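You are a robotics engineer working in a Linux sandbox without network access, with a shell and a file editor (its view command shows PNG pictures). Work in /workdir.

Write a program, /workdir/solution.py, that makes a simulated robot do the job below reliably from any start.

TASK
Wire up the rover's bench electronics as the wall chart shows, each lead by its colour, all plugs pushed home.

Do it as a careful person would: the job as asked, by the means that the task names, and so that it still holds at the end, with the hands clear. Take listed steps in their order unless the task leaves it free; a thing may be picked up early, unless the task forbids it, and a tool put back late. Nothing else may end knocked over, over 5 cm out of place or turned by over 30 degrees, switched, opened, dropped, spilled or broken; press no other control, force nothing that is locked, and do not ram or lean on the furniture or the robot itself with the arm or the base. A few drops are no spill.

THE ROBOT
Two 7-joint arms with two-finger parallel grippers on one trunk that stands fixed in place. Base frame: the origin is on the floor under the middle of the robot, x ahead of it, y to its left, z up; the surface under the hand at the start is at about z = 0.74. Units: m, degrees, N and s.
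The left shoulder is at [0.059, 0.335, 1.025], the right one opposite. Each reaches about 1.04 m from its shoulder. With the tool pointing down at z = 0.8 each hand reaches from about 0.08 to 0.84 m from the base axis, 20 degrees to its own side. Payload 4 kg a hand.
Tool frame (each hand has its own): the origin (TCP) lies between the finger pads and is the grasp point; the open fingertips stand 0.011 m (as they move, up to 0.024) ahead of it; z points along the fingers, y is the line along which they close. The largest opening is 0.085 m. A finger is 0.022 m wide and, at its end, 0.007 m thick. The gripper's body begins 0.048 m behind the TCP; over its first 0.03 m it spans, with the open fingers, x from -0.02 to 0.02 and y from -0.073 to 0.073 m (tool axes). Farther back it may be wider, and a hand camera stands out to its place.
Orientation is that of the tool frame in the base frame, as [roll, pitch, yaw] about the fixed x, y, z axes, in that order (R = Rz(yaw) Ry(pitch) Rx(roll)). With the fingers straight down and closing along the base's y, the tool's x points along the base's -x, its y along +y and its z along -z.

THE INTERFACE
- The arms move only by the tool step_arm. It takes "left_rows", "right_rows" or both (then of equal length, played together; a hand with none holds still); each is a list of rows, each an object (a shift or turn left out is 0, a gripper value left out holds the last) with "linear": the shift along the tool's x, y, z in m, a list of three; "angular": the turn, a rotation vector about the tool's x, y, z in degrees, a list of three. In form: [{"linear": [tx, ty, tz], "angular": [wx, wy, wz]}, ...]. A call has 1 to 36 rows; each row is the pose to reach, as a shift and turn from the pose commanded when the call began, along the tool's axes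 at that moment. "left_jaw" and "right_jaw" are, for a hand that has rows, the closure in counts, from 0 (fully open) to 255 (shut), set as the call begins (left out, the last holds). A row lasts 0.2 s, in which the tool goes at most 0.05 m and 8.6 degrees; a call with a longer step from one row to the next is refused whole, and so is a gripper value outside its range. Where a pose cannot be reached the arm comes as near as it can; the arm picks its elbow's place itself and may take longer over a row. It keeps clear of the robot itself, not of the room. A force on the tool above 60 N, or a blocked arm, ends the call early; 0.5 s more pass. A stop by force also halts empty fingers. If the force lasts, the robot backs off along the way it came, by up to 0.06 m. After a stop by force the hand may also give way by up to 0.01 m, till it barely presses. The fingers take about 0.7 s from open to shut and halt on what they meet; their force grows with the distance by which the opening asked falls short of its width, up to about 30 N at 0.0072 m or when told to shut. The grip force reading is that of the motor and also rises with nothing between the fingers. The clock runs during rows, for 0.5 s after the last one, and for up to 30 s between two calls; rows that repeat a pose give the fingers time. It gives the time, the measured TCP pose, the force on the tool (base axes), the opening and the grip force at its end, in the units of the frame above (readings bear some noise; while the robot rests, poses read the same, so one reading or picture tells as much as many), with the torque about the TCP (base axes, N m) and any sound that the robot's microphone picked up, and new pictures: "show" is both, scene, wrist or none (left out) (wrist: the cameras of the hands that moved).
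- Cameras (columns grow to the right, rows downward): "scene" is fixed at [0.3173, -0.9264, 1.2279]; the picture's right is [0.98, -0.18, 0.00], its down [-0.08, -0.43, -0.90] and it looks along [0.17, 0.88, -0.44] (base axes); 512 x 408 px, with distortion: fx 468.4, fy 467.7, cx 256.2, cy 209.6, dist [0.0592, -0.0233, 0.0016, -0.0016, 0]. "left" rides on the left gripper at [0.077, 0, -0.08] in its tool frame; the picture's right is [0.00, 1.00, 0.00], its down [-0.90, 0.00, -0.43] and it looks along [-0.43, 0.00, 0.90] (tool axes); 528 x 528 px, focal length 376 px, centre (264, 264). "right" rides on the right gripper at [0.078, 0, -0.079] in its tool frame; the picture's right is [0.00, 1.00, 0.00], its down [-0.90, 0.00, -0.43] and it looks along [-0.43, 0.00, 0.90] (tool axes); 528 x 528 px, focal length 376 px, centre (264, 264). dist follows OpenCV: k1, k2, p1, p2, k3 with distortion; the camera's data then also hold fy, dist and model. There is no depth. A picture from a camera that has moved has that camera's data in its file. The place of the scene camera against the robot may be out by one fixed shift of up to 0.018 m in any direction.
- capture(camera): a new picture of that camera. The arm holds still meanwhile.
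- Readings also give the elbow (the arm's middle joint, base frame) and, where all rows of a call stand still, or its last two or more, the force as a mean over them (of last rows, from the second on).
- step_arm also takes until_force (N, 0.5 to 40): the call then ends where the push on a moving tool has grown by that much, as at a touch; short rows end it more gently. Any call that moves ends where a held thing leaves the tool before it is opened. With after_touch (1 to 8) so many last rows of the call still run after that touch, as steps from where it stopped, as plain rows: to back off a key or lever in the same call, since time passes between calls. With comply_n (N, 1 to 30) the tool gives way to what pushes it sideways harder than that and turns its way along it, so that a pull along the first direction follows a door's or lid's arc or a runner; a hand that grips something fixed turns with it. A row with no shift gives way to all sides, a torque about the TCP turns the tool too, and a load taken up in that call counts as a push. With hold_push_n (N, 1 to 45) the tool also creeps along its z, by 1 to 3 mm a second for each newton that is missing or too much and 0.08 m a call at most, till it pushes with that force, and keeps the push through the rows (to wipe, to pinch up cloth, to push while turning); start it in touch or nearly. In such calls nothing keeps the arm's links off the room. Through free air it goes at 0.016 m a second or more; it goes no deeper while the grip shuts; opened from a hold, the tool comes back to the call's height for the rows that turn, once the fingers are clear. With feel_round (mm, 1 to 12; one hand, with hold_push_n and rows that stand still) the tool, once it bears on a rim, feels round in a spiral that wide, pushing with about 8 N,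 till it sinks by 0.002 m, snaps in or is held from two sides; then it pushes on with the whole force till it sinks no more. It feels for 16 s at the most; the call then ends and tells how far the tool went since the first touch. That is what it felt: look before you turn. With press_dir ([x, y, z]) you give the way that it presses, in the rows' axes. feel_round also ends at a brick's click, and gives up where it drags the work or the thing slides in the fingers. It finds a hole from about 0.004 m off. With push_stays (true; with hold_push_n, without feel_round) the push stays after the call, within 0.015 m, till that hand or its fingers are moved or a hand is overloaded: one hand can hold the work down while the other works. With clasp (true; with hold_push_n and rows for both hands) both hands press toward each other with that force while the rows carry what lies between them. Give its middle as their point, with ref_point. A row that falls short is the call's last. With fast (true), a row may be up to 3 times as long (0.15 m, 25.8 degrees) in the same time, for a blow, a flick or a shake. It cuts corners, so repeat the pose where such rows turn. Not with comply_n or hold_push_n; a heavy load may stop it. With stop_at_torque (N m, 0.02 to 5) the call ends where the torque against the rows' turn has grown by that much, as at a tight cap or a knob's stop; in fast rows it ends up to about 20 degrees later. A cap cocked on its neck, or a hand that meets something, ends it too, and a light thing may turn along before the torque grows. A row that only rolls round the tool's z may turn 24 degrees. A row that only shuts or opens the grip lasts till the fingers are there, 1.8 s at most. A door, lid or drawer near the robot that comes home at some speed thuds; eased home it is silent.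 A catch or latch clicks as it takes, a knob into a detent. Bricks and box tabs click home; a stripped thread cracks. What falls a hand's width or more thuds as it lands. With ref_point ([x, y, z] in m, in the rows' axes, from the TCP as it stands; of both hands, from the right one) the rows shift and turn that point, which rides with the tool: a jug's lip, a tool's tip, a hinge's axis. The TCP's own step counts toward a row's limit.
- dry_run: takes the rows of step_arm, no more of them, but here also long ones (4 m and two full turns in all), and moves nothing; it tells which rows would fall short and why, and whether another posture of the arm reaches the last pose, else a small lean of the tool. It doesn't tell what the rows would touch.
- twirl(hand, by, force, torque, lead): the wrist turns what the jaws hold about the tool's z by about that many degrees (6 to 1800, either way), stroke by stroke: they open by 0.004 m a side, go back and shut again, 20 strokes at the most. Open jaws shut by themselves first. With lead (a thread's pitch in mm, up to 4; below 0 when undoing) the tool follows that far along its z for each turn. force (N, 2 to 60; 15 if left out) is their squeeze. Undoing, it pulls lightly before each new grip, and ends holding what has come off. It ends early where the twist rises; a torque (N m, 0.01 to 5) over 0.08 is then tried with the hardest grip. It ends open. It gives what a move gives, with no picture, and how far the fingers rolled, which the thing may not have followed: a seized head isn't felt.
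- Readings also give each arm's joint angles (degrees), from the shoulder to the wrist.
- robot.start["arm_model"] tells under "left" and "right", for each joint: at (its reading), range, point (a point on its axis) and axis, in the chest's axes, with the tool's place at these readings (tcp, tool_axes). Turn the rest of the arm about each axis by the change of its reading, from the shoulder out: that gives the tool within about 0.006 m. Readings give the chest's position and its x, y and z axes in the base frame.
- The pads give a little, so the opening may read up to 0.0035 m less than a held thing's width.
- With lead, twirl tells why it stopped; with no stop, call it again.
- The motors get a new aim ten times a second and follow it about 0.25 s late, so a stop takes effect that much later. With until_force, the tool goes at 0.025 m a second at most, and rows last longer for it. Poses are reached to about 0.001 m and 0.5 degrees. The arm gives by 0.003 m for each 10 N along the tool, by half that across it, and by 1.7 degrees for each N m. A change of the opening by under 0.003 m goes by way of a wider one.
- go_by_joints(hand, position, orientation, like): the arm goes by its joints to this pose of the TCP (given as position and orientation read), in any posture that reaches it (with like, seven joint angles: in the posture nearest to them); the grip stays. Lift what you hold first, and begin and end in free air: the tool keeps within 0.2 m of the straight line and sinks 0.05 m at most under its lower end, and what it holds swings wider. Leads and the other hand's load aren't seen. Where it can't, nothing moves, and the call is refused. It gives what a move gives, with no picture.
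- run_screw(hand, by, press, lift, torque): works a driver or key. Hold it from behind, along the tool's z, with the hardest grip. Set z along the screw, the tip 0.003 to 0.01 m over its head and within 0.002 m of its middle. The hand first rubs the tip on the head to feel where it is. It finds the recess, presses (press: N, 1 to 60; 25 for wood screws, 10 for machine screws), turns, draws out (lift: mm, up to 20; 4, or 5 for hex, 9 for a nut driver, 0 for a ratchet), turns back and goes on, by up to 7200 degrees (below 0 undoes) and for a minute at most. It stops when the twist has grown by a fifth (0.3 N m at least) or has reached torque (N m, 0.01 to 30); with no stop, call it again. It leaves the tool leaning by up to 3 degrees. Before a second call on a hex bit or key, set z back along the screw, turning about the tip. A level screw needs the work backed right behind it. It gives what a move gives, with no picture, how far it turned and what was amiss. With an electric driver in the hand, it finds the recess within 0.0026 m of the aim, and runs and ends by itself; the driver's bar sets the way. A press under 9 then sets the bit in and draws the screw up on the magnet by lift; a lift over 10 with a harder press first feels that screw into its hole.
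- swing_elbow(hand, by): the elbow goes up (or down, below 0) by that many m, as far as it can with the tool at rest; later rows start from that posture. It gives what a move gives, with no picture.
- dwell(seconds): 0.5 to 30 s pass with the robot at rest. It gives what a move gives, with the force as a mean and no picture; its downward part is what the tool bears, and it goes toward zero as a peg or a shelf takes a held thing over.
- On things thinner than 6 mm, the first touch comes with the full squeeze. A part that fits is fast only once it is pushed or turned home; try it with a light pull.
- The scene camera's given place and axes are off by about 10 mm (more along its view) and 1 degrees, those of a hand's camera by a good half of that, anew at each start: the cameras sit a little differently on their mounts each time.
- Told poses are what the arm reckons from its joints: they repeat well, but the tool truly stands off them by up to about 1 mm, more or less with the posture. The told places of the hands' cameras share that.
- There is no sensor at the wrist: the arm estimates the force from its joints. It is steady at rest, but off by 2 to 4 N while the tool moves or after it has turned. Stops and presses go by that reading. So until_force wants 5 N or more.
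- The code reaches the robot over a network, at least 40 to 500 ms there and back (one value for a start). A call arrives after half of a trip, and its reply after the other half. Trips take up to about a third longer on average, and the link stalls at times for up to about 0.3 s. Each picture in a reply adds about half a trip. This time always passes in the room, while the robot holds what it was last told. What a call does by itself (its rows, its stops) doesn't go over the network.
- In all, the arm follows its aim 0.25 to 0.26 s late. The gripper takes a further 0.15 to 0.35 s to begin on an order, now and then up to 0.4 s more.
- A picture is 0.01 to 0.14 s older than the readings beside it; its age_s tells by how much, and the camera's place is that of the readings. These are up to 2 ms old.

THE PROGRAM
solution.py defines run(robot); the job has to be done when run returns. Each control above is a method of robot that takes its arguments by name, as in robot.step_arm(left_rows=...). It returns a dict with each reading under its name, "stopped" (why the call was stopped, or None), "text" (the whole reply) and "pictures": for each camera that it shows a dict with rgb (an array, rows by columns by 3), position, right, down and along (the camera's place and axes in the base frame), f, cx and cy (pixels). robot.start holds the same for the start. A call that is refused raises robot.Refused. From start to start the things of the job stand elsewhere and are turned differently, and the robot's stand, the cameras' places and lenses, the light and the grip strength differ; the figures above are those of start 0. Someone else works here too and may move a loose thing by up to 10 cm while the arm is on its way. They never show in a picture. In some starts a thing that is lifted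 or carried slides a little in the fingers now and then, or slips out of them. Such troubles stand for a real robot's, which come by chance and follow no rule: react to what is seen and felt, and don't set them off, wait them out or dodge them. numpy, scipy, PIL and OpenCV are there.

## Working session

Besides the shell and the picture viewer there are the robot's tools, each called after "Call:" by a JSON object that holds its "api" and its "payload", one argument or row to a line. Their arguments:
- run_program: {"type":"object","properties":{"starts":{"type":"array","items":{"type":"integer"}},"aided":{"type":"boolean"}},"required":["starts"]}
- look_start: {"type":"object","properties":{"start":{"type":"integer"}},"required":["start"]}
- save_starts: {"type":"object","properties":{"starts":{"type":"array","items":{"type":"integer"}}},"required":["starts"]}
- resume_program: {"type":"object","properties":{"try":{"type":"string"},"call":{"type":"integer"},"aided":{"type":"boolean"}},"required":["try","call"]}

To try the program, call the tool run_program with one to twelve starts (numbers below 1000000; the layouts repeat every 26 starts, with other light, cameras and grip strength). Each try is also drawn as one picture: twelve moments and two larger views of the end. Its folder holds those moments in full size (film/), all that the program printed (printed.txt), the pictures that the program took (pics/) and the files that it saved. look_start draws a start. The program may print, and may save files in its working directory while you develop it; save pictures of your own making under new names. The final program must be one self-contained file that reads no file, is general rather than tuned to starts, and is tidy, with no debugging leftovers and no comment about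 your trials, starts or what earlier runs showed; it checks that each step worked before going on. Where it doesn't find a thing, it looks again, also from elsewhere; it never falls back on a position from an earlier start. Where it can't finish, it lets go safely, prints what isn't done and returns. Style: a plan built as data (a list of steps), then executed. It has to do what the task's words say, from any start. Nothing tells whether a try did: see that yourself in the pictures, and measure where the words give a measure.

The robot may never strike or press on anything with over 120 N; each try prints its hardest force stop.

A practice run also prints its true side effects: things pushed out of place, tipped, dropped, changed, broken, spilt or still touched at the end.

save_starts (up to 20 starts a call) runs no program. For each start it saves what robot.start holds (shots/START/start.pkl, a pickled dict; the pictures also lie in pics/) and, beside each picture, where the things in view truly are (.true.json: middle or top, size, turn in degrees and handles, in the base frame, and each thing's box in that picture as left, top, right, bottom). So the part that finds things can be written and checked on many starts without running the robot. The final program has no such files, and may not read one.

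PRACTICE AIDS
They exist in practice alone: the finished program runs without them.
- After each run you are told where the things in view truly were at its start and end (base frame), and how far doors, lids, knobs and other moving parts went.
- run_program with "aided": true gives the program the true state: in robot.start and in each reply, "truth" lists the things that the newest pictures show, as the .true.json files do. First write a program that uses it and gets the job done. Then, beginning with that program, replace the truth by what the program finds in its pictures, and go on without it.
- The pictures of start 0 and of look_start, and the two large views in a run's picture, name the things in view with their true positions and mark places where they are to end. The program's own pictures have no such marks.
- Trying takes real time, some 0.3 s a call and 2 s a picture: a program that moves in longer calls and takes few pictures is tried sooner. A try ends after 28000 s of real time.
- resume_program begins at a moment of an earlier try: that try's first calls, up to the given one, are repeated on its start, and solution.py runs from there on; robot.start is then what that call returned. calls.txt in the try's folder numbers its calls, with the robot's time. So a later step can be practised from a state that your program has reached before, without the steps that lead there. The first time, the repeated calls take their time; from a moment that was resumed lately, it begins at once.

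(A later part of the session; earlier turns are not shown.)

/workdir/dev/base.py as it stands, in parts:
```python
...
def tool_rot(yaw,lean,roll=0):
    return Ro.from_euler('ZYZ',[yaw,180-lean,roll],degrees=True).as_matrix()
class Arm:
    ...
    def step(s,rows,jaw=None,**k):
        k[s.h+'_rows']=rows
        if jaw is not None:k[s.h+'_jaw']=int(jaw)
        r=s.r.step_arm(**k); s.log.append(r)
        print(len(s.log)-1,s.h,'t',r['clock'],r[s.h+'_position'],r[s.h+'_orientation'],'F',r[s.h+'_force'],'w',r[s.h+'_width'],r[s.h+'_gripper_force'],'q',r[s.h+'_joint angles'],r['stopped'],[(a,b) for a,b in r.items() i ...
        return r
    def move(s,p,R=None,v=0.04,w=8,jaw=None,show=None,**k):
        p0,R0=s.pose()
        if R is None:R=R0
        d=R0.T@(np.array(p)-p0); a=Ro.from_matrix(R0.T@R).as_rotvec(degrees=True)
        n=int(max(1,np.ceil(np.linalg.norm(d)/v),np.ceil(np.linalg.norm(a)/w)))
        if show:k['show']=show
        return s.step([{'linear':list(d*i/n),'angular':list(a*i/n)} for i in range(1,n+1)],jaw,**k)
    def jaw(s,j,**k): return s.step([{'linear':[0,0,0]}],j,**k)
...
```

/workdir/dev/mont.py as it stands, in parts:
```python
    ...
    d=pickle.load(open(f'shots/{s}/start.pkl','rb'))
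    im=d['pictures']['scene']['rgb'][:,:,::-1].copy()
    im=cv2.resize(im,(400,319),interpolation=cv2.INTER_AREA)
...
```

```bash
cd /workdir; ls runs/004_start0 runs/004_start0/pics | head -30| tr '\n' ' '; cut -c1-330 runs/004_start0/printed.txt | head -48; cat > dev/show.py <<'E'
import pickle,cv2,numpy as np,sys
def mont(ims,cols,path='v/a.jpg',scale=1):
    h=max(i.shape[0] for i in ims);w=max(i.shape[1] for i in ims)
    ims=[cv2.copyMakeBorder(i,0,h-i.shape[0],0,w-i.shape[1],0) for i in ims]
    while len(ims)%cols: ims.append(ims[0]*0)
    m=np.vstack([np.hstack(ims[i:i+cols]) for i in range(0,len(ims),cols)])
    if scale!=1:m=cv2.resize(m,None,fx=scale,fy=scale,interpolation=cv2.INTER_AREA if scale<1 else cv2.INTER_CUBIC)
    cv2.imwrite(path,m,[1,93])
if __name__=='__main__':
    import glob
    log=pickle.load(open(glob.glob('runs/'+sys.argv[1]+'_*')[0]+'/log.pkl','rb'))
    ims=[]
    for a in sys.argv[4:]:
        i=int(a.rstrip('lrs'))
        for c,p in (log[i].get('pictures') or {}).items():
            if a[-1] in 'lrs' and c[0]!=a[-1]: continue
            im=p['rgb'][:,:,::-1].copy(); cv2.putText(im,f'{i}{c[0]}',(5,25),0,0.8,(0,255,255),2); ims.append(im)
    mont(ims,int(sys.argv[2]),scale=float(sys.argv[3]))
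E
python3 dev/show.py 004 4 0.9 1 2r 4 6 8 10 11 12 15 21
```

```text
runs/004_start0: calls.txt film film.png log.pkl pics printed.txt solution.py  runs/004_start0/pics: 000_left.json 000_left.png 000_right.json 000_right.png 000_scene.json 000_scene.png 001_left.json 001_left.png 002_right.json 002_right.png 002_scene.json 002_scene.png 003_right.json 003_right.png 004_right.json 004_right.png 005_right.json 005_right.png 006_right.json 006_right.png 1 left t 1.6 [0.4194, 0.2993, 1.0499] [-179.9, 0.3, -179.9] F [0.7, 0.1, -2.3] w 0.0853 0.0 q [-50.5, 22.6, -76.6, 96.0, 22.4, 79.0, 150.5] None [("left joints allow a turn about the tool's z of", [70.0, -350.0])]
clock: 1.6
left_position: [0.4194, 0.2993, 1.0499]
left_orientation: [-179.9, 0.3, -179.9]
left_force: [0.7, 0.1, -2.3]
left_torque: [-0.01, 0.0, -0.06]
left_width: 0.0853
left_gripper_force: 0.0
left_joint angles: [-50.5, 22.6, -76.6, 96.0, 22.4, 79.0, 150.5]
left_elbow: [0.1512, 0.457, 1.4161]
right_position: [0.4482, -0.3076, 1.033]
right_orientation: [-179.9, 0.2, -179.9]
right_force: [-0.4, 0.5, 0.7]
right_torque: [-0.04, -0.13, 0.02]
right_width: 0.0853
right_gripper_force: 0.0
right_joint angles: [-47.7, 38.9, -89.4, 93.7, 39.2, 86.7, 135.9]
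right_elbow: [0.2259, -0.5299, 1.3561]
left joints allow a turn about the tool's z of: [70.0, -350.0]
chest position: [0.0001, 0.0001, 1.0249]
chest axes: [[1.0, 0.0, 0.0], [0.0, 1.0, 0.0], [0.0, 0.0, 1.0]]
2 right t 4.2 [0.4199, -0.0599, 1.0495] [-179.9, 49.9, -180.0] F [0.4, -0.7, -2.7] w 0.0853 0.1 q [10.7, 17.0, -66.3, 119.8, 75.7, 66.4, 62.9] None [("right joints allow a turn about the tool's z of", [240.0, -110.0])]
dict_keys(['stopped', 'text', 'taken', 'truth', 'pictures']) taken
3 right t 6.9 [0.6001, -0.1002, 0.8603] [179.9, -0.3, 179.8] F [-1.6, 0.2, 0.7] w 0.0853 0.1 q [-2.6, 61.7, -62.4, 68.4, 52.5, 78.2, 125.2] None [("right joints allow a turn about the tool's z of", [360.0, -50.0])]
4 right t 8.2 [0.5802, -0.1596, 0.8611] [-180.0, 0.5, -179.8] F [-1.2, 0.2, 0.7] w 0.0853 0.0 q [-11.9, 58.5, -64.4, 79.4, 53.4, 74.3, 125.0] None [("right joints allow a turn about the tool's z of", [360.0, -60.0])]
5 right t 9.6 [0.6005, -0.2704, 0.8594] [179.8, -0.1, -179.8] F [-1.8, 0.5, 0.2] w 0.0853 0.0 q [-24.3, 59.4, -65.8, 79.6, 54.1, 75.2, 136.4] None [("right joints allow a turn about the tool's z of", [360.0, -40.0])]
6 right t 10.8 [0.5803, -0.3292, 0.8606] [-179.8, 0.0, 179.7] F [-1.3, 0.1, 0.8] w 0.0853 0.0 q [-32.4, 57.4, -66.4, 85.1, 53.9, 73.3, 139.6] None [("right joints allow a turn about the tool's z of", [360.0, -40.0])]
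7 right t 13.0 [0.5998, -0.4195, 0.8595] [-180.0, 0.0, -179.8] F [-0.4, -0.4, 1.4] w 0.0853 0.0 q [-39.8, 60.2, -66.8, 78.9, 55.2, 76.2, 151.8] None [("right joints allow a turn about the tool's z of", [360.0, -30.0])]
8 right t 14.2 [0.5797, -0.4804, 0.8611] [179.9, 0.1, -179.9] F [-0.4, 0.7, 1.4] w 0.0853 0.1 q [-47.5, 60.1, -68.1, 80.3, 55.8, 76.3, 157.4] None [("right joints allow a turn about the tool's z of", [360.0, -20.0])]
9 right t 18.0 [0.5605, -0.2714, 0.8292] [-179.5, 49.9, -180.0] F [0.3, -1.7, -2.8] w 0.0853 0.0 q [-27.7, 63.4, -61.5, 138.5, 141.2, 76.1, 51.8] None [("right joints allow a turn about the tool's z of", [270.0, -180.0])]
10 right t 21.1 [0.4705, -0.3407, 0.8197] [179.8, 0.1, -149.7] F [-1.8, -0.7, 1.5] w 0.0853 0.0 q [-43.7, 57.8, -72.9, 109.8, 62.5, 65.3, 155.2] None [("right joints allow a turn about the tool's z of", [360.0, -30.0])]
11 right t 23.8 [0.4815, -0.3396, 0.8198] [-179.9, 0.2, -116.1] F [-2.8, 0.7, 0.6] w 0.0853 0.1 q [-37.8, 97.1, -116.6, 108.1, 88.8, 117.3, 175.0] None [('right hand out of reach, approached as far as the arm can', 'row 5 (row 5: joint 6, 7 at its end (1 is at the shoulder); short by 0.002 m and 3.0 degrees)'), ("right joints al
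12 right t 24.8 [0.4815, -0.3397, 0.8201] [-179.8, 0.1, -116.2] F [-3.0, 0.9, 0.2] w 0.0853 0.1 q [-37.8, 97.0, -116.6, 108.1, 88.8, 117.3, 175.0] None [('right hand out of reach, approached as far as the arm can', 'row 1 (row 1: joint 6, 7 at its end (1 is at the shoulder); short by 0.003 m and 8.0 degrees)'), ("right joints al
13 right t 26.0 [0.4815, -0.3397, 0.82] [-179.8, 0.1, -116.2] F [-2.9, 0.4, 0.3] w 0.0853 0.0 q [-37.8, 97.0, -116.6, 108.1, 88.8, 117.3, 175.0] None [('right hand out of reach, approached as far as the arm can', 'row 1 (row 1: joint 6, 7 at its end (1 is at the shoulder); short by 0.016 m and 7.0 degrees)'), ("right joints allo
14 right t 28.4 [0.4511, -0.4004, 1.0005] [179.9, -0.2, -179.7] F [-0.6, 0.0, -0.2] w 0.0853 0.0 q [-56.5, 57.1, -104.3, 96.2, 55.1, 98.5, 133.7] None [("right joints allow a turn about the tool's z of", [360.0, -50.0])]
15 left t 30.7 [0.5999, 0.2995, 0.8593] [-180.0, -0.1, -179.9] F [1.9, -1.3, -1.5] w 0.0853 0.1 q [-23.8, 53.2, -53.7, 80.4, 43.9, 68.4, 145.0] None [("left joints allow a turn about the tool's z of", [40.0, -360.0])]
16 left t 31.9 [0.5797, 0.2405, 0.8609] [179.9, 0.1, 179.8] F [0.9, -1.5, -1.8] w 0.0853 0.2 q [-18.1, 51.5, -53.3, 83.7, 43.3, 66.7, 138.0] None [("left joints allow a turn about the tool's z of", [50.0, -360.0])]
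17 left t 33.4 [0.5995, 0.1502, 0.8599] [179.9, -0.2, 179.8] F [-0.2, -1.5, -1.2] w 0.0853 0.0 q [-5.8, 55.6, -52.2, 73.4, 43.5, 71.3, 132.8] None [("left joints allow a turn about the tool's z of", [50.0, -360.0])]
18 left t 34.6 [0.5807, 0.0896, 0.8598] [179.9, 0.0, -179.7] F [-0.4, -0.7, -0.9] w 0.0853 0.1 q [1.2, 55.6, -51.2, 72.4, 42.9, 71.3, 126.7] None [("left joints allow a turn about the tool's z of", [60.0, -360.0])]
19 left t 36.1 [0.5989, 0.0, 0.8608] [-179.8, 0.0, 179.7] F [-0.5, -2.5, -0.9] w 0.0853 0.0 q [13.5, 61.4, -49.2, 55.7, 42.6, 78.1, 127.0] None [("left joints allow a turn about the tool's z of", [50.0, -340.0])]
20 left t 37.5 [0.5807, -0.0598, 0.8601] [180.0, 0.0, -179.8] F [0.3, -1.8, -1.7] w 0.0853 0.1 q [21.0, 63.9, -49.3, 49.2, 43.6, 81.0, 123.2] None [("left joints allow a turn about the tool's z of", [60.0, -330.0])]
21 left t 39.7 [0.4403, 0.0899, 0.7994] [-179.8, 0.2, -156.1] F [-1.7, -0.1, -3.6] w 0.0853 0.1 q [4.5, 46.6, -43.9, 103.7, 43.2, 47.6, 85.9] None [("left joints allow a turn about the tool's z of", [110.0, -360.0])]
```

View /workdir/v/a.jpg

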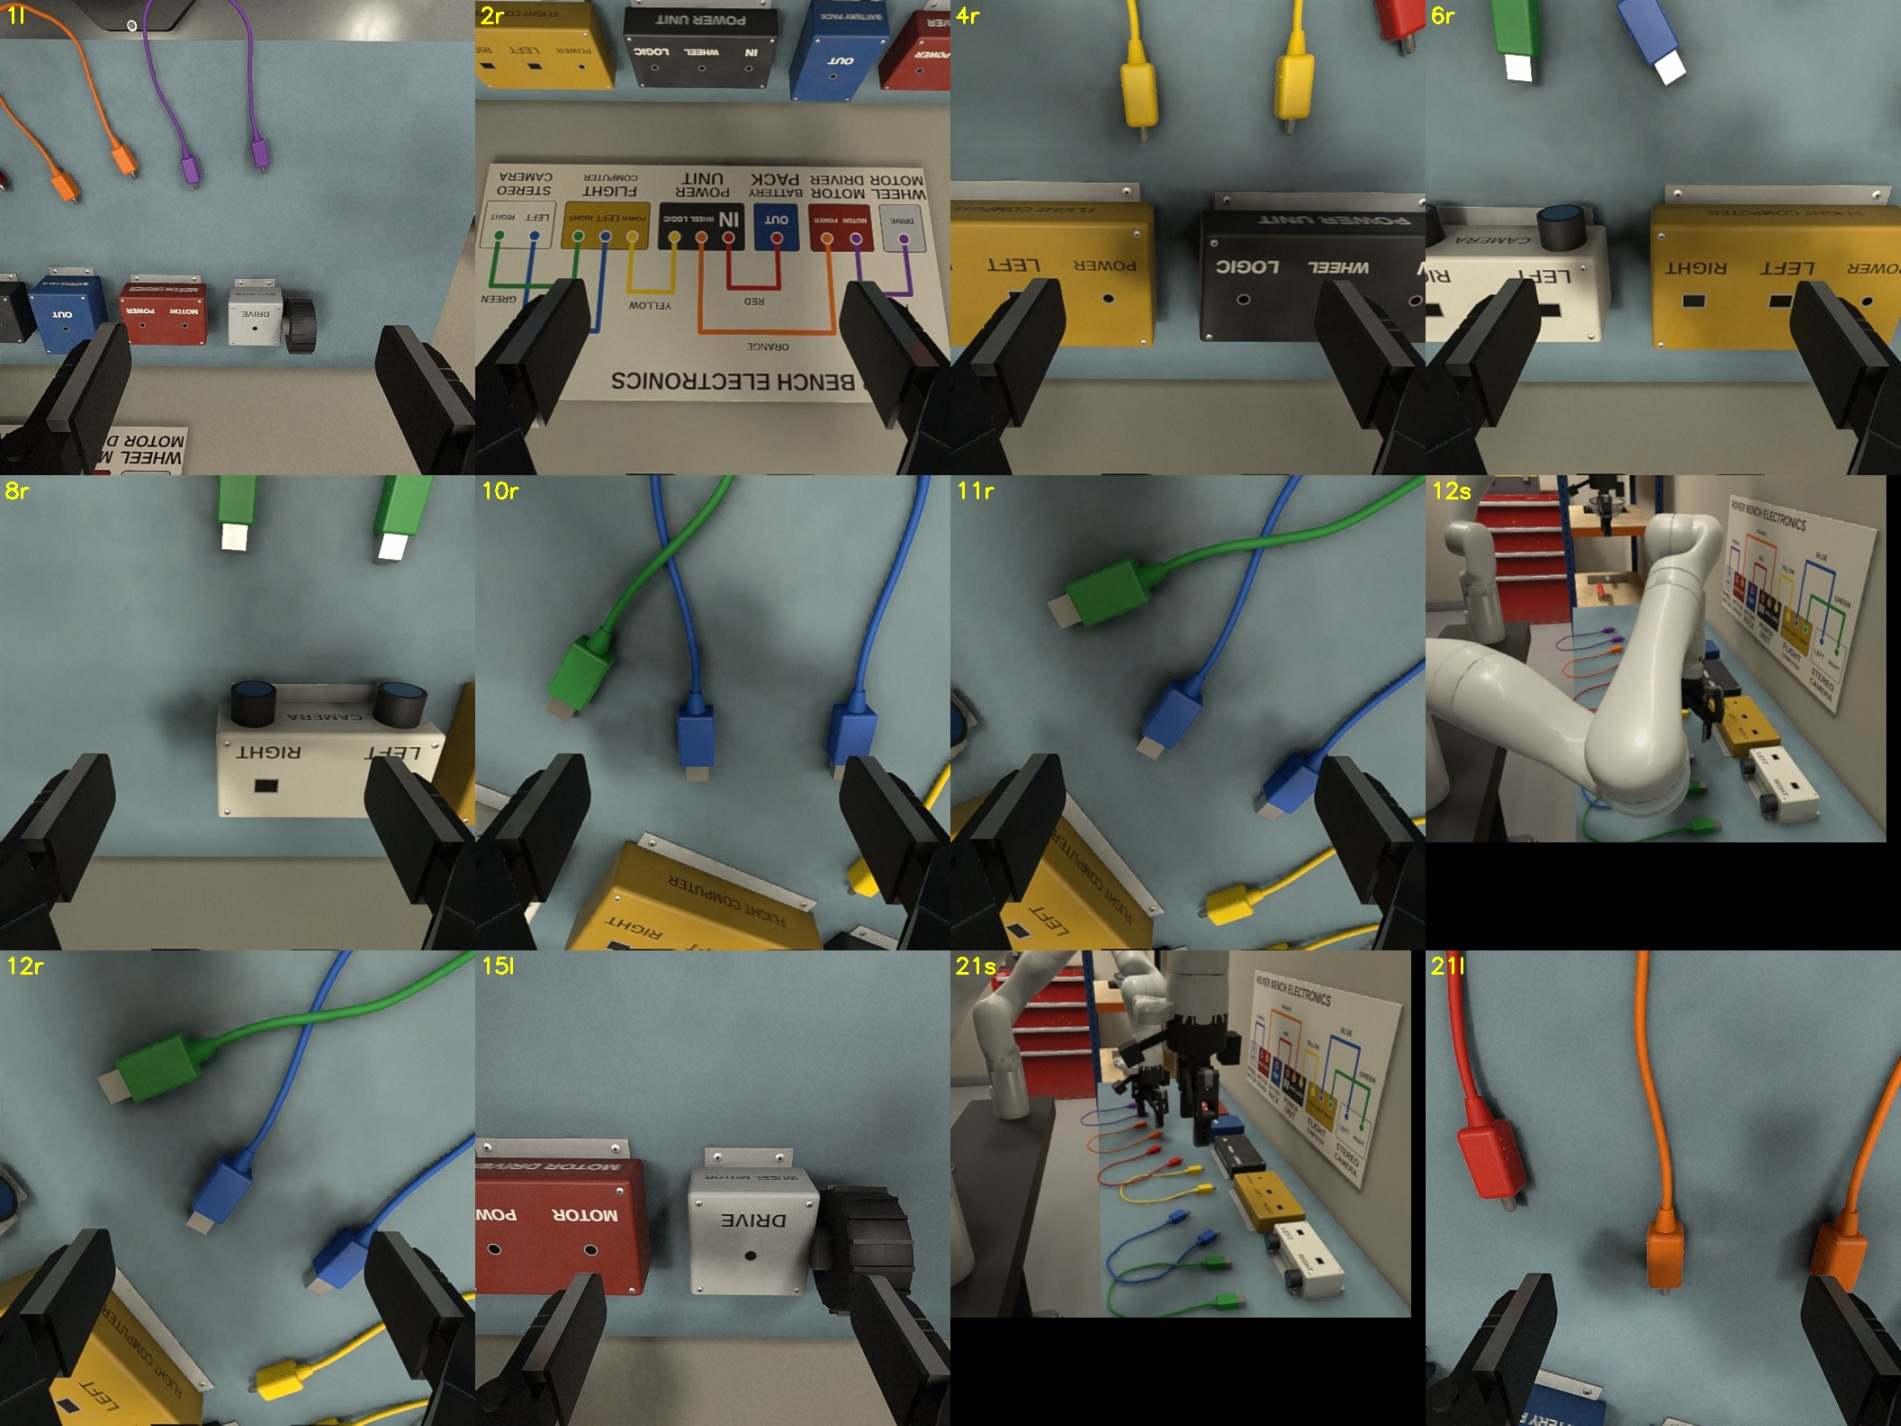

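```bash
cd /workdir; cat > dev/u.py <<'E'
import pickle,cv2,numpy as np,sys,glob,json
sys.path.insert(0,'/workdir/dev'); sys.path.insert(0,'/workdir')
from show import mont
from scipy.spatial.transform import Rotation as Ro
np.set_printoptions(precision=4,suppress=True,linewidth=200)
def load(n): return pickle.load(open(glob.glob('/workdir/runs/%03d_*'%int(n))[0]+'/log.pkl','rb'))
def shot(s): return pickle.load(open(f'/workdir/shots/{s}/start.pkl','rb'))
def ray(p,u,v):
    d=p['along']+p['right']*(u-p['cx'])/p['f']+p['down']*(v-p['cy'])/p['f'];return d/np.linalg.norm(d)
def atz(p,u,v,z):
    d=ray(p,u,v);return p['position']+d*(z-p['position'][2])/d[2]
def proj(p,X):
    d=np.array(X)-p['position'];z=d@p['along'];return np.stack([p['cx']+p['f']*(d@p['right'])/z,p['cy']+p['f']*(d@p['down'])/z],-1)
def tri(obs):
    A=np.zeros((3,3));b=np.zeros(3)
    for p,u,v in obs:
        d=ray(p,u,v);M=np.eye(3)-np.outer(d,d);A+=M;b+=M@p['position']
    return np.linalg.solve(A,b)
def crop(p,u,v,r,size=400):
    im=p['rgb'][:,:,::-1] if isinstance(p,dict) else p
    s=size/(2*r);M=np.array([[s,0,size/2-s*u],[0,s,size/2-s*v]]);return cv2.warpAffine(np.ascontiguousarray(im),M,(size,size),flags=cv2.INTER_CUBIC)
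def ortho(p,z,x0,x1,y0,y1,res):
    xs=np.arange(x1,x0,-res);ys=np.arange(y1,y0,-res)
    Y,X=np.meshgrid(ys,xs);uv=proj(p,np.stack([X,Y,X*0+z],-1)).astype(np.float32)
    return cv2.remap(np.ascontiguousarray(p['rgb'][:,:,::-1]),uv[...,0],uv[...,1],cv2.INTER_CUBIC)
E
cat > /tmp/a.py <<'E'
from u import *
L=load(4)
P=lambda i:[v for k,v in L[i]['pictures'].items() if k!='scene'][0]
mont([crop(P(4),175,331,25,300),crop(P(4),326,332,25,300),crop(P(6),298,334,25,300),crop(P(8),295,345,25,300),crop(P(15),306,340,25,300),crop(P(4),210,100,65,300),crop(P(12),170,130,75,300),crop(P(10),246,290,65,300),crop(P(21),266,335,65,300),crop(P(9),264,264,264,300)],5)
print(tri([(P(4),175,331),(P(6),491,335),(P(2),118,74)]),tri([(P(4),326,332),(P(2),199,75)]),tri([(P(15),306,340),(P(1),283,365),(P(0) if 0 else L[0]['pictures']['left'],416,328)]))
print(atz(P(4),264,422,.74),atz(P(1),264,43,.74),atz(P(1),520,330,.74))
print([t['name'] for t in L[8]['truth']['things']] if isinstance(L[8]['truth'],dict) else L[8]['truth'])
E
PYTHONPATH=dev python3 /tmp/a.py
```

```text
Traceback (most recent call last):
  File "/tmp/a.py", line 1, in <module>
    from u import *
  File "/workdir/dev/u.py", line 1, in <module>
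    import pickle,cv2,numpy as np,sys,glob,json
ModuleNotFoundError: No module named 'cv2'
```

View /workdir/v/a.jpg

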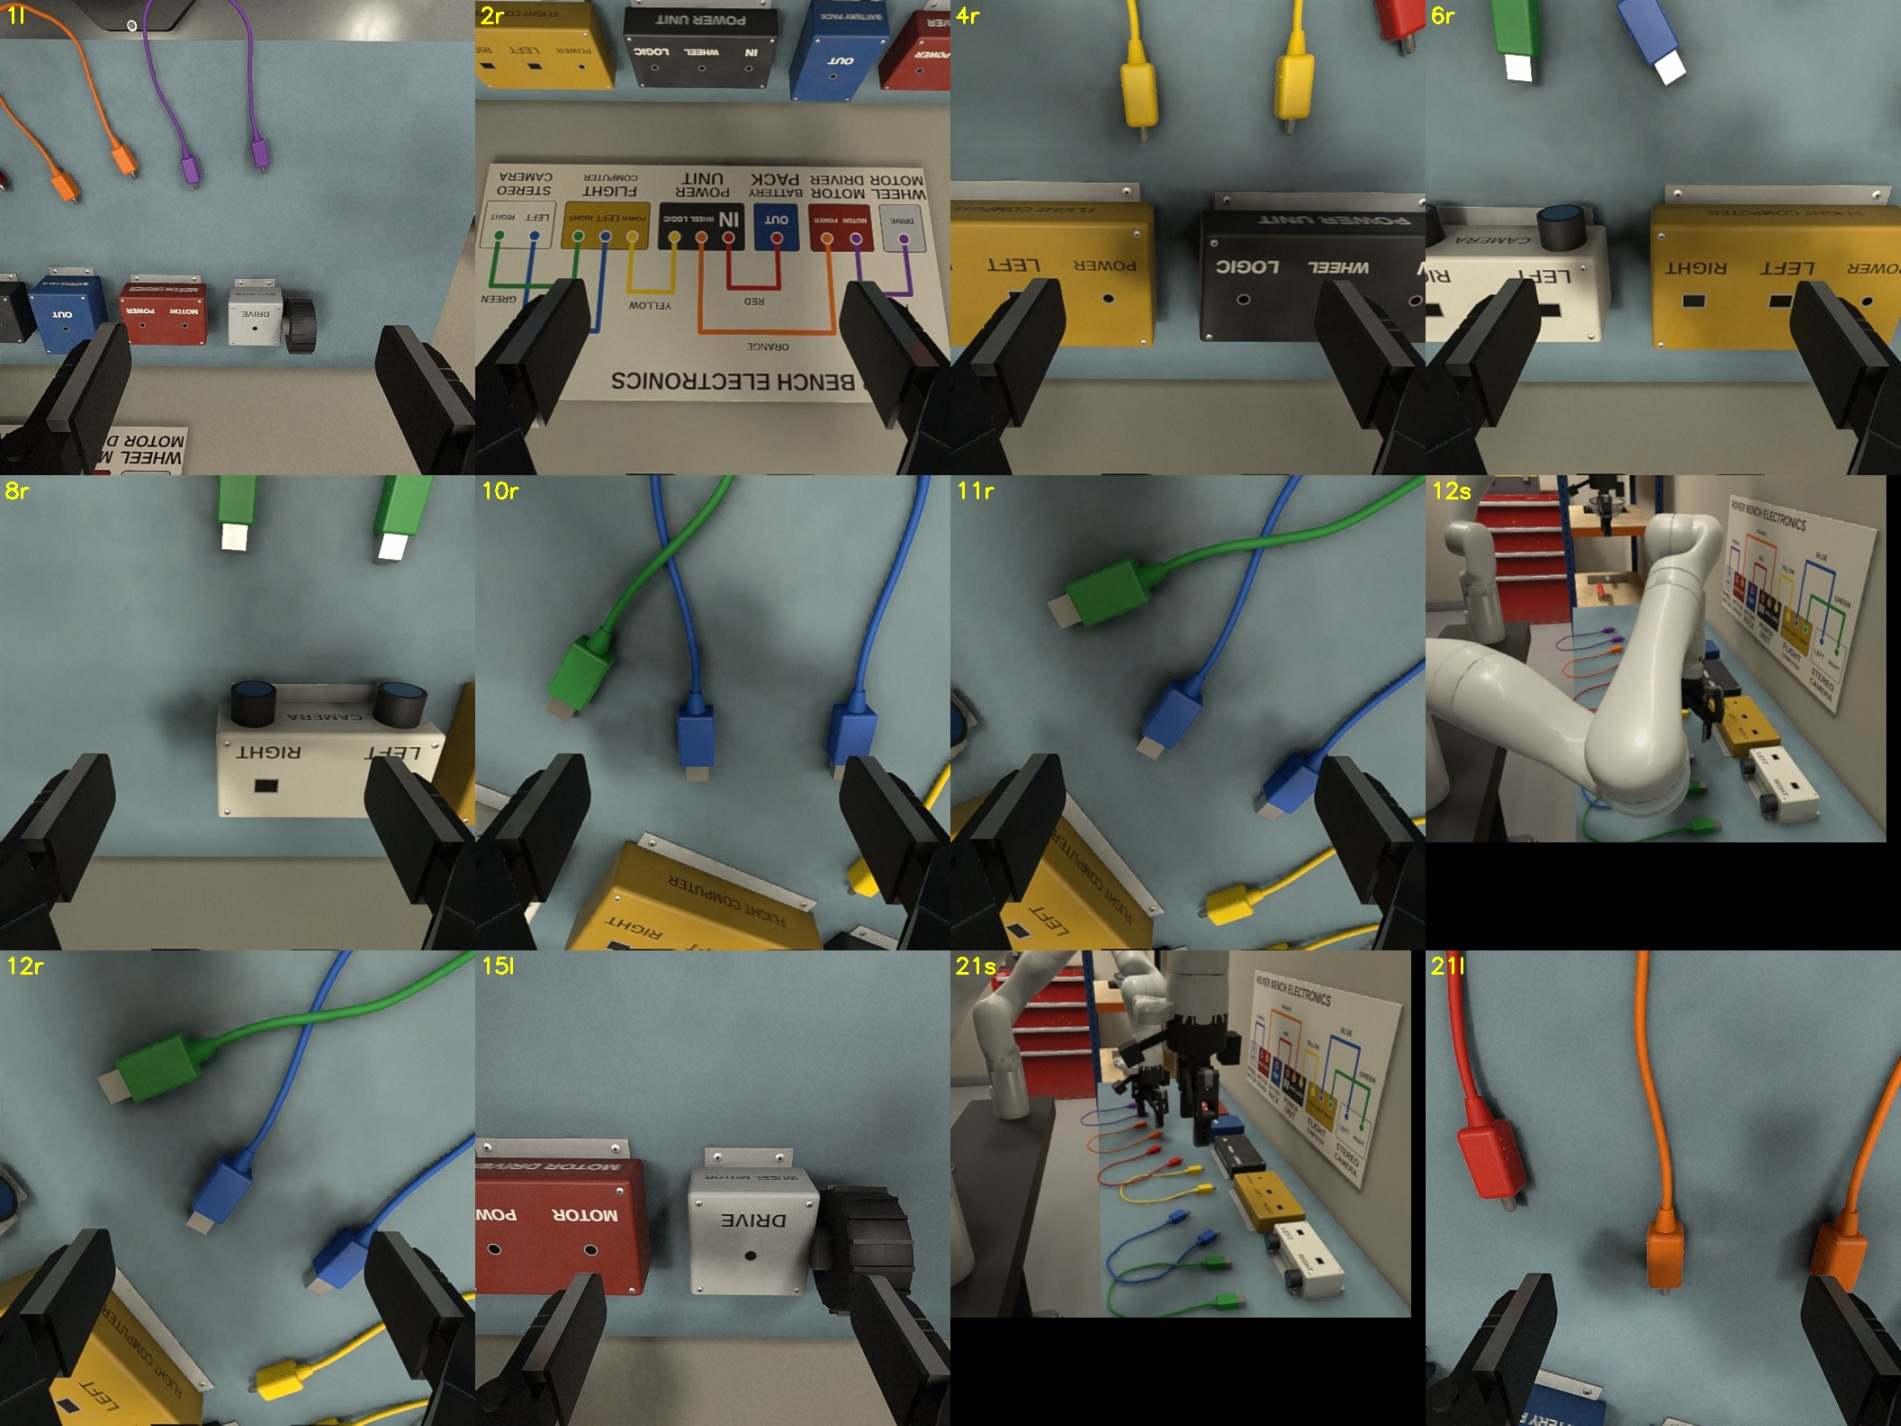

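```bash
cd /workdir; cat > py <<'E'
#!/bin/bash
cd /workdir; rm -f v/a.jpg; PYTHONPATH=$PYTHONPATH:/workdir/dev:/workdir python3 "$@"
E
chmod +x py; ./py /tmp/a.py
```

```text
[ 0.6245 -0.2065  0.7677] [ 0.6304 -0.125   0.7603] [0.6405 0.3219 0.7835]
[ 0.7289 -0.1594  0.74  ] [0.3098 0.2989 0.74  ] [0.6208 0.6212 0.74  ]
[{'name': 'purple patch lead', 'centre': [0.32, 0.251, 0.742], 'corners': [[0.27, 0.281, 0.74], [0.276, 0.205, 0.74], [0.411, 0.233, 0.748], [0.392, 0.31, 0.748]], 'top_z': 0.748}, {'name': 'purple plug', 'centre': [0.414, 0.316, 0.748], 'size': [0.016, 0.016, 0.05], 'yaw': 104.0, 'tilt': 90, 'foot_top_z': [0.74, 0.756]}, {'name': 'purple plug', 'centre': [0.434, 0.238, 0.748], 'size': [0.016, 0.016, 0.05], 'yaw': 104.0, 'tilt': 90, 'foot_top_z': [0.74, 0.756]}, {'name': 'orange patch lead', 'centre': [0.341, 0.085, 0.743], 'corners': [[0.287, 0.106, 0.741], [0.305, 0.032, 0.742], [0.434, 0.082, 0.748], [0.402, 0.155, 0.748]], 'top_z': 0.748}, {'name': 'orange plug', 'centre': [0.423, 0.164, 0.748], 'size': [0.016, 0.016, 0.05], 'yaw': 114.0, 'tilt': 90, 'foot_top_z': [0.74, 0.756]}, {'name': 'orange plug', 'centre': [0.455, 0.091, 0.748], 'size': [0.016, 0.016, 0.05], 'yaw': 114.0, 'tilt': 90, 'foot_top_z': [0.74, 0.756]}, {'name': 'red patch lead', 'centre': [0.367, -0.079, 0.744], 'corners': [[0.304, -0.08, 0.742], [0.338, -0.132, 0.745], [0.461, -0.072, 0.748], [0.421, -0.004, 0.748]], 'top_z': 0.748}, {'name': 'red plug', 'centre': [0.441, 0.007, 0.748], 'size': [0.016, 0.016, 0.05], 'yaw': 120.0, 'tilt': 90, 'foot_top_z': [0.74, 0.756]}, {'name': 'red plug', 'centre': [0.481, -0.062, 0.748], 'size': [0.016, 0.016, 0.05], 'yaw': 118.0, 'tilt': 89, 'foot_top_z': [0.74, 0.756]}, {'name': 'yellow patch lead', 'centre': [0.414, -0.153, 0.743], 'corners':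 [[0.358, -0.129, 0.742], [0.363, -0.191, 0.742], [0.501, -0.188, 0.748], [0.496, -0.108, 0.748]], 'top_z': 0.748}, {'name': 'yellow plug', 'centre': [0.518, -0.107, 0.748], 'size': [0.016, 0.016, 0.05], 'yaw': 94.0, 'tilt': 90, 'foot_top_z': [0.74, 0.756]}, {'name': 'yellow plug', 'centre': [0.523, -0.187, 0.748], 'size': [0.016, 0.016, 0.05], 'yaw': 93.0, 'tilt': 90, 'foot_top_z': [0.74, 0.756]}, {'name': 'blue patch lead', 'centre': [0.38, -0.36, 0.744], 'corners': [[0.317, -0.359, 0.744], [0.347, -0.415, 0.745], [0.472, -0.35, 0.748], [0.431, -0.281, 0.747]], 'top_z': 0.748}, {'name': 'blue plug', 'centre': [0.452, -0.269, 0.747], 'size': [0.018, 0.015, 0.053], 'yaw': 121.0, 'tilt': 90, 'foot_top_z': [0.74, 0.755]}, {'name': 'blue plug', 'centre': [0.493, -0.337, 0.747], 'size': [0.018, 0.015, 0.053], 'yaw': 121.0, 'tilt': 90, 'foot_top_z': [0.74, 0.755]}, {'name': 'green patch lead', 'centre': [0.381, -0.435, 0.744], 'corners': [[0.322, -0.463, 0.742], [0.463, -0.48, 0.747], [0.466, -0.4, 0.748], [0.334, -0.396, 0.742]], 'top_z': 0.748}]
```

View /workdir/v/a.jpg

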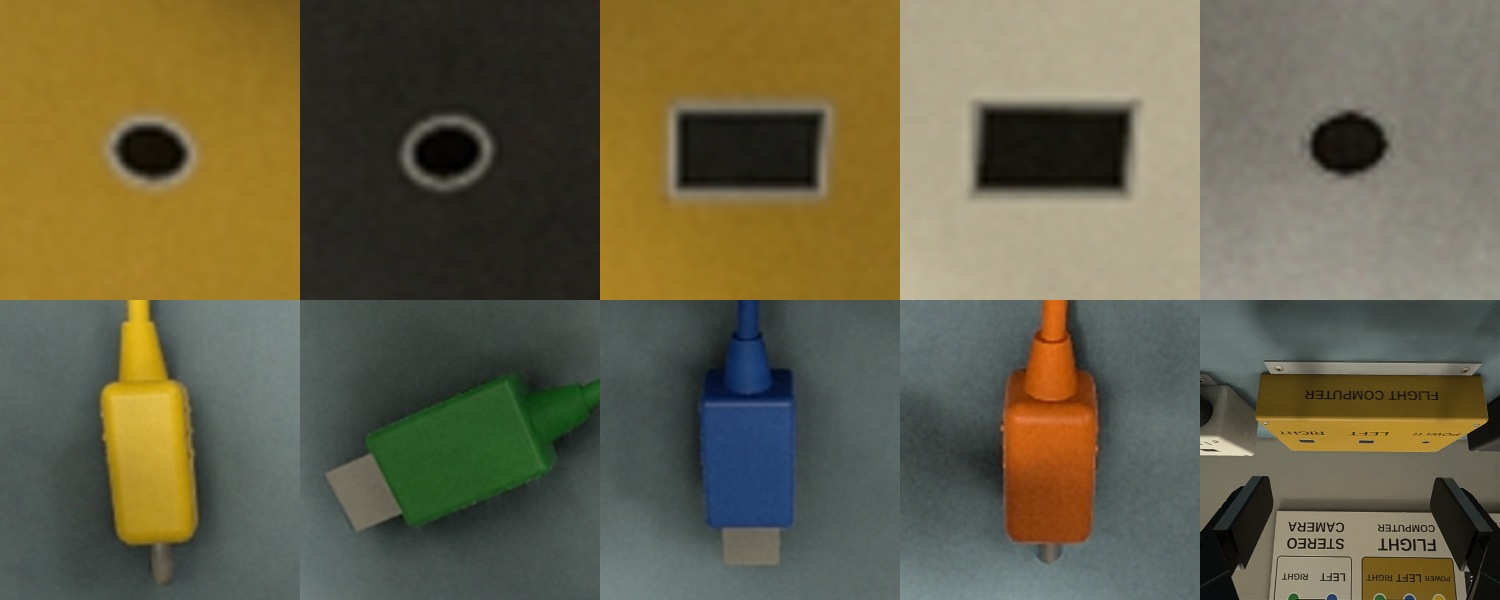

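```bash
cd /workdir; cat > dev/sock0.py <<'E'
from u import *
from scipy.optimize import least_squares
from scipy import ndimage as ndi
def rays(p,uv):
    uv=np.asarray(uv,float);return p['along']+p['right']*((uv[...,:1]-p['cx'])/p['f'])+p['down']*((uv[...,1:]-p['cy'])/p['f'])
def onz(p,uv,z):
    d=rays(p,uv);return p['position']+d*((z-p['position'][2])/d[...,2:])
def samp(g,uv): return ndi.map_coordinates(g,[uv[...,1],uv[...,0]],order=1,mode='nearest')
def find(p,z=0.775):
    g=cv2.cvtColor(p['rgb'],cv2.COLOR_RGB2GRAY).astype(np.float32)
    gs=cv2.GaussianBlur(g,(0,0),0.6)
    out=[]
    for t in (18,25,33,43,55,70,90):
        cs,_=cv2.findContours((gs<t).astype(np.uint8),cv2.RETR_LIST,cv2.CHAIN_APPROX_NONE)
        for c in cs:
            if not 6<=len(c)<=200: continue
            c=c[:,0].astype(float)
            if rays(p,c)[:,2].max()>-0.2: continue
            X=onz(p,c,z);m=X.mean(0);ext=np.ptp(X,axis=0)
            if not(0.002<ext[0]<0.012 and 0.002<ext[1]<0.016):continue
            if any(np.linalg.norm(m-o[0])<0.004 for o in out):continue
            an=np.linspace(0,2*np.pi,32,endpoint=False);D=np.stack([np.cos(an),np.sin(an),0*an],-1)
            usb=ext[1]>0.009
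            r0=1/np.maximum(abs(D[:,0])/0.0043,abs(D[:,1])/0.0064) if usb else np.full(32,0.003)
            ring=lambda r:samp(gs,proj(p,m+D*r[:,None]))
            inn=ring(r0*.4);rim=np.max([ring(r0+d) for d in(0,.0005,.001)],0);o=np.r_[ring(r0+.003),ring(r0+.0045),ring(r0+.006)]
            con=np.median(rim)-inn.mean()
            if con<15 or (rim.min()-inn.max())<0.45*con or o.std()>0.12*con or inn.mean()>0.8*o.mean():continue
            for it in range(3):
                s=np.linspace(-.002,.001,31);pr=np.array([ring(r0+d) for d in s]);half=(pr.max(0)+inn.mean())/2
                k=np.maximum(np.argmax(pr>half,0),1);i=np.arange(32);e=s[k-1]+1e-4*np.clip((half-pr[k-1,i])/(pr[k,i]-pr[k-1,i]+1e-6),0,1)
                m=m+2*(D*e[:,None]).mean(0)*(0.85 if usb else 1)
            out.append((m,proj(p,m),usb,(r0+e)[[0,16]].sum(),(r0+e)[[8,24]].sum()))
    return out
def pose(r,h): return np.array(r[h+'_position']),Ro.from_euler('xyz',r[h+'_orientation'],degrees=True).as_matrix()
def fix(p,c):
    Rc=np.stack([p['right'],p['down'],p['along']],1);R2=Rc@Ro.from_rotvec(c[3:6]).as_matrix()
    q=dict(p);q.update(position=p['position']+Rc@c[:3],right=R2[:,0],down=R2[:,1],along=R2[:,2],f=p['f']*(1+c[6]));return q
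def ba(L,fs=1e-4):
    obs=[];pts=[]
    for i,r in enumerate(L):
        for h,p in (r.get('pictures') or {}).items():
            if h=='scene':continue
            f=find(p)
            for m,uv,usb,a,b in f:
                k=[j for j,q in enumerate(pts) if abs(q[1]-m[1])<0.02 and abs(q[0]-m[0])<0.03]
                if not k: pts.append(m);k=[len(pts)-1]
                obs.append((h=='right',p,k[0],uv,i))
    def res(x):
        X=x[14:].reshape(-1,3)
        return np.r_[np.concatenate([proj(fix(p,x[7*h:7*h+7]),X[k])-uv for h,p,k,uv,i in obs])/0.4,x[:14]/np.tile([.005]*3+[.01]*3+[fs],2)]
    s=least_squares(res,np.r_[np.zeros(14),np.ravel(pts)],loss='soft_l1',x_scale=0.001)
    print(s.x[:14].reshape(2,7));print(np.sqrt(np.diag(np.linalg.inv(s.jac.T@s.jac+1e-3*np.eye(len(s.x)))))[:14].reshape(2,7));X=s.x[14:].reshape(-1,3)
    for k in np.argsort(-X[:,1]):print(X[k],[o[4] for o in obs if o[2]==k])
    print('rms px',s.fun[:-14].std()*.4)
    return s,obs
if __name__=='__main__': ba(load(sys.argv[1]))
E
./py dev/sock0.py 4
```

```text
[[-0.0024 -0.005   0.0005  0.0013 -0.0048 -0.0073 -0.    ]
 [-0.0006  0.0093  0.0021 -0.0175  0.0053 -0.0082 -0.    ]]
[[0.0038 0.0011 0.0008 0.001  0.0008 0.001  0.0001]
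 [0.0038 0.001  0.0003 0.0012 0.0012 0.0009 0.0001]]
[0.636  0.3184 0.7792] [0, 1, 15]
[0.6356 0.226  0.776 ] [0, 1, 15, 16, 17, 18]
[0.6355 0.1701 0.7763] [0, 1, 2, 15, 17]
[0.6355 0.0729 0.7854] [0, 1, 2, 17, 18, 19]
[ 0.6357 -0.0205  0.776 ] [0, 2, 3, 4, 18, 19, 20]
[ 0.6358 -0.0726  0.7756] [19, 20]
[ 0.6355 -0.0732  0.7765] [2, 3]
[ 0.6357 -0.1249  0.7756] [19, 20]
[ 0.6364 -0.1255  0.7757] [2, 4]
[ 0.6348 -0.207   0.7771] [0, 2, 3, 4, 5, 9]
[ 0.6352 -0.2588  0.7767] [0, 2, 5, 9]
[ 0.6351 -0.311   0.7767] [0, 2, 6, 7, 9]
[ 0.6233 -0.3922  0.8009] [0]
[ 0.7569 -0.4453  0.6337] [8]
rms px 0.4790739316082389
```

```bash
cd /workdir; sed -i "s/\[(a,b) for a,b in r.items() if a not in s.log\[0\]\]/[(a,b) for a,b in r.items() if a not in s.log[0] and 'allow a turn' not in a]/" dev/base.py; cat > dev/e2.py <<'E'
def path(A,poses,**k):
    p0,R0=A.pose()
    return A.step([{'linear':list(R0.T@(p-p0)),'angular':list(Ro.from_matrix(R0.T@R).as_rotvec(degrees=True))} for p,R in poses],**k)
def truth(A,col):
    for r in A.log[::-1]:
        if r.get('truth'):
            t=[t for t in r['truth']['things'] if t['name']==col+' plug']
            print('   ',[(q['centre'],q['yaw'],q.get('tilt')) for q in t]); return t
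def do(A,col,k,sock,lean,fam,sgn):
    t=truth(A,col)[k]; c=np.array(t['centre']); yaw=t['yaw']-90
    d=np.array([np.cos(np.radians(yaw)),np.sin(np.radians(yaw)),0])
    front=c+d*0.0155
    r0=0 if fam==2 else -180*sgn
    R=tool_rot(yaw,lean,r0); l=np.radians(lean)
    p=front-d*(0.0235*np.sin(l)+0.011*np.cos(l)+0.005); p[2]=0.7415+0.0235*np.cos(l)+0.011*np.sin(l)
    if fam==1: A.move(p+[0,0,0.12],tool_rot(yaw,lean,r0/2),jaw=140)
    A.move(p+[0,0,0.05],R,jaw=140,show='wrist')
    A.move(p,R,v=0.015)
    A.jaw(255,show='both')
    pp,RR=A.pose(); tip=RR.T@(c+d*0.025-pp)
    r1=-180*sgn if fam==2 else 0
    R2=tool_rot(0,90-lean,r1); goal=np.array(sock)-R2@tip
    a=p+[0,0,0.08]; A.move(a,R,v=0.02)
    b=goal+[-0.03,0,0.04]
    ps=[(a+(b-a)*u,tool_rot(yaw*(1-u),lean+(90-2*lean)*u,r0+(r1-r0)*u)) for u in np.linspace(0,1,29)[1:]]
    path(A,ps[:14],show='scene');truth(A,col); path(A,ps[14:],show='both');truth(A,col)
    A.move(goal+[0,0,0.02],R2,v=0.02)
    A.move(goal+[0,0,0.003],R2,v=0.01,show='both');truth(A,col)
    A.step([{'linear':[0,0,0]}]*10,hold_push_n=20,feel_round=5,press_dir=list(R2.T@[0,0,-1]),show='both');truth(A,col)
    A.move(A.pose()[0]+[0,0,0.002],v=0.001)
    A.jaw(165)
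    p,R=A.pose()
    A.move(p-R[:,2]*0.04,v=0.02,show='both');truth(A,col)
    p,R=A.pose()
    A.move(p+[0,0,0.15],show='scene')
    if fam==2:A.move([0.5,p[1]+0.1*sgn,1.0],tool_rot(0,30,r1/2))
    A.move([0.45,0.33*sgn,1.0],tool_rot(0,0),show='scene');truth(A,col)
def main(robot,L,R):
    R.move([0.45,-0.45,1.05],tool_rot(0,0))
    do(L,'yellow',0,[0.6357,-0.125,0.776],20,2,1)
    do(R,'yellow',1,[0.6352,-0.207,0.776],20,2,-1)
    do(R,'blue',0,[0.6352,-0.259,0.776],20,2,-1)
E
cat dev/base.py dev/e2.py > solution.py
```

```text
(no output)
```

Call:
{"api": "run_program", "payload": {
  "starts": [0],
  "aided": true
}}

```text
start 0: the program crashed; ended at 2 s after 1 calls; force stops 0; side effects: none; picture: runs/005_start0/film.png
truly, at the start (base frame, m): purple patch lead middle [0.32, 0.251, 0.742]; purple plug middle [0.414, 0.316, 0.748], turned 104.0 degrees; purple plug middle [0.434, 0.238, 0.748], turned 104.0 degrees; orange patch lead middle [0.341, 0.085, 0.743]; orange plug middle [0.423, 0.164, 0.748], turned 114.0 degrees; orange plug middle [0.455, 0.091, 0.748], turned 114.0 degrees; red patch lead middle [0.367, -0.079, 0.744]; red plug middle [0.441, 0.007, 0.748], turned 120.0 degrees; red plug middle [0.481, -0.062, 0.748], turned 118.0 degrees; yellow patch lead middle [0.414, -0.153, 0.743]; yellow plug middle [0.518, -0.107, 0.748], turned 94.0 degrees; yellow plug middle [0.523, -0.187, 0.748], turned 93.0 degrees; blue patch lead middle [0.38, -0.36, 0.744]; blue plug middle [0.452, -0.269, 0.747], turned 121.0 degrees; blue plug middle [0.493, -0.337, 0.747], turned 121.0 degrees; green patch lead middle [0.381, -0.435, 0.744]
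truly, at the end (base frame, m): purple patch lead middle [0.32, 0.251, 0.742]; purple plug middle [0.414, 0.316, 0.748], turned 104.0 degrees; purple plug middle [0.434, 0.238, 0.748], turned 104.0 degrees; orange patch lead middle [0.341, 0.085, 0.743]; orange plug middle [0.423, 0.164, 0.748], turned 114.0 degrees; orange plug middle [0.455, 0.091, 0.748], turned 114.0 degrees; red patch lead middle [0.367, -0.079, 0.744]; red plug middle [0.441, 0.007, 0.748], turned 120.0 degrees; red plug middle [0.481, -0.062, 0.748], turned 118.0 degrees; yellow patch lead middle [0.414, -0.153, 0.743]; yellow plug middle [0.518, -0.107, 0.748], turned 94.0 degrees; yellow plug middle [0.523, -0.187, 0.748], turned 93.0 degrees; blue patch lead middle [0.38, -0.36, 0.744]; blue plug middle [0.452, -0.269, 0.747], turned 121.0 degrees; blue plug middle [0.493, -0.337, 0.747], turned 121.0 degrees; green patch lead middle [0.381, -0.435, 0.744]
1 right t 1.6 [0.4498, -0.4509, 1.05] [-179.9, 0.1, -179.9] F [-1.3, 0.4, 1.5] w 0.0853 0.1 q [-64.9, 43.4, -93.3, 88.0, 43.5, 93.6, 154.0] None []
Traceback (most recent call last):
  File "solution.py", line 32, in run
    try: main(robot,Arm(robot,'left',log),Arm(robot,'right',log))
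         ~~~~^^^^^^^^^^^^^^^^^^^^^^^^^^^^^^^^^^^^^^^^^^^^^^^^^^^^
  File "solution.py", line 73, in main
    do(L,'yellow',0,[0.6357,-0.125,0.776],20,2,1)
    ~~^^^^^^^^^^^^^^^^^^^^^^^^^^^^^^^^^^^^^^^^^^^
  File "solution.py", line 43, in do
    t=truth(A,col)[k]; c=np.array(t['centre']); yaw=t['yaw']-90
      ~~~~~^^^^^^^
  File "solution.py", line 40, in truth
    t=[t for t in r['truth']['things'] if t['name']==col+' plug']
                  ~~~~~~~~~~^^^^^^^^^^
TypeError: list indices must be integers or slices, not str
```

```bash
cd /workdir; cut -c1-420 runs/005*/printed.txt | tr -d ','
```

```text
1 right t 1.6 [0.4498 -0.4509 1.05] [-179.9 0.1 -179.9] F [-1.3 0.4 1.5] w 0.0853 0.1 q [-64.9 43.4 -93.3 88.0 43.5 93.6 154.0] None []
Traceback (most recent call last):
  File "solution.py" line 32 in run
    try: main(robotArm(robot'left'log)Arm(robot'right'log))
         ~~~~^^^^^^^^^^^^^^^^^^^^^^^^^^^^^^^^^^^^^^^^^^^^^^^^^^^^
  File "solution.py" line 73 in main
    do(L'yellow'0[0.6357-0.1250.776]2021)
    ~~^^^^^^^^^^^^^^^^^^^^^^^^^^^^^^^^^^^^^^^^^^^
  File "solution.py" line 43 in do
    t=truth(Acol)[k]; c=np.array(t['centre']); yaw=t['yaw']-90
      ~~~~~^^^^^^^
  File "solution.py" line 40 in truth
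    t=[t for t in r['truth']['things'] if t['name']==col+' plug']
                  ~~~~~~~~~~^^^^^^^^^^
TypeError: list indices must be integers or slices not str
```

```bash
cd /workdir; sed -i "s/r\['truth'\]\['things'\]/r['truth']/" dev/e2.py; cat dev/base.py dev/e2.py > solution.py
```

```text
(no output)
```

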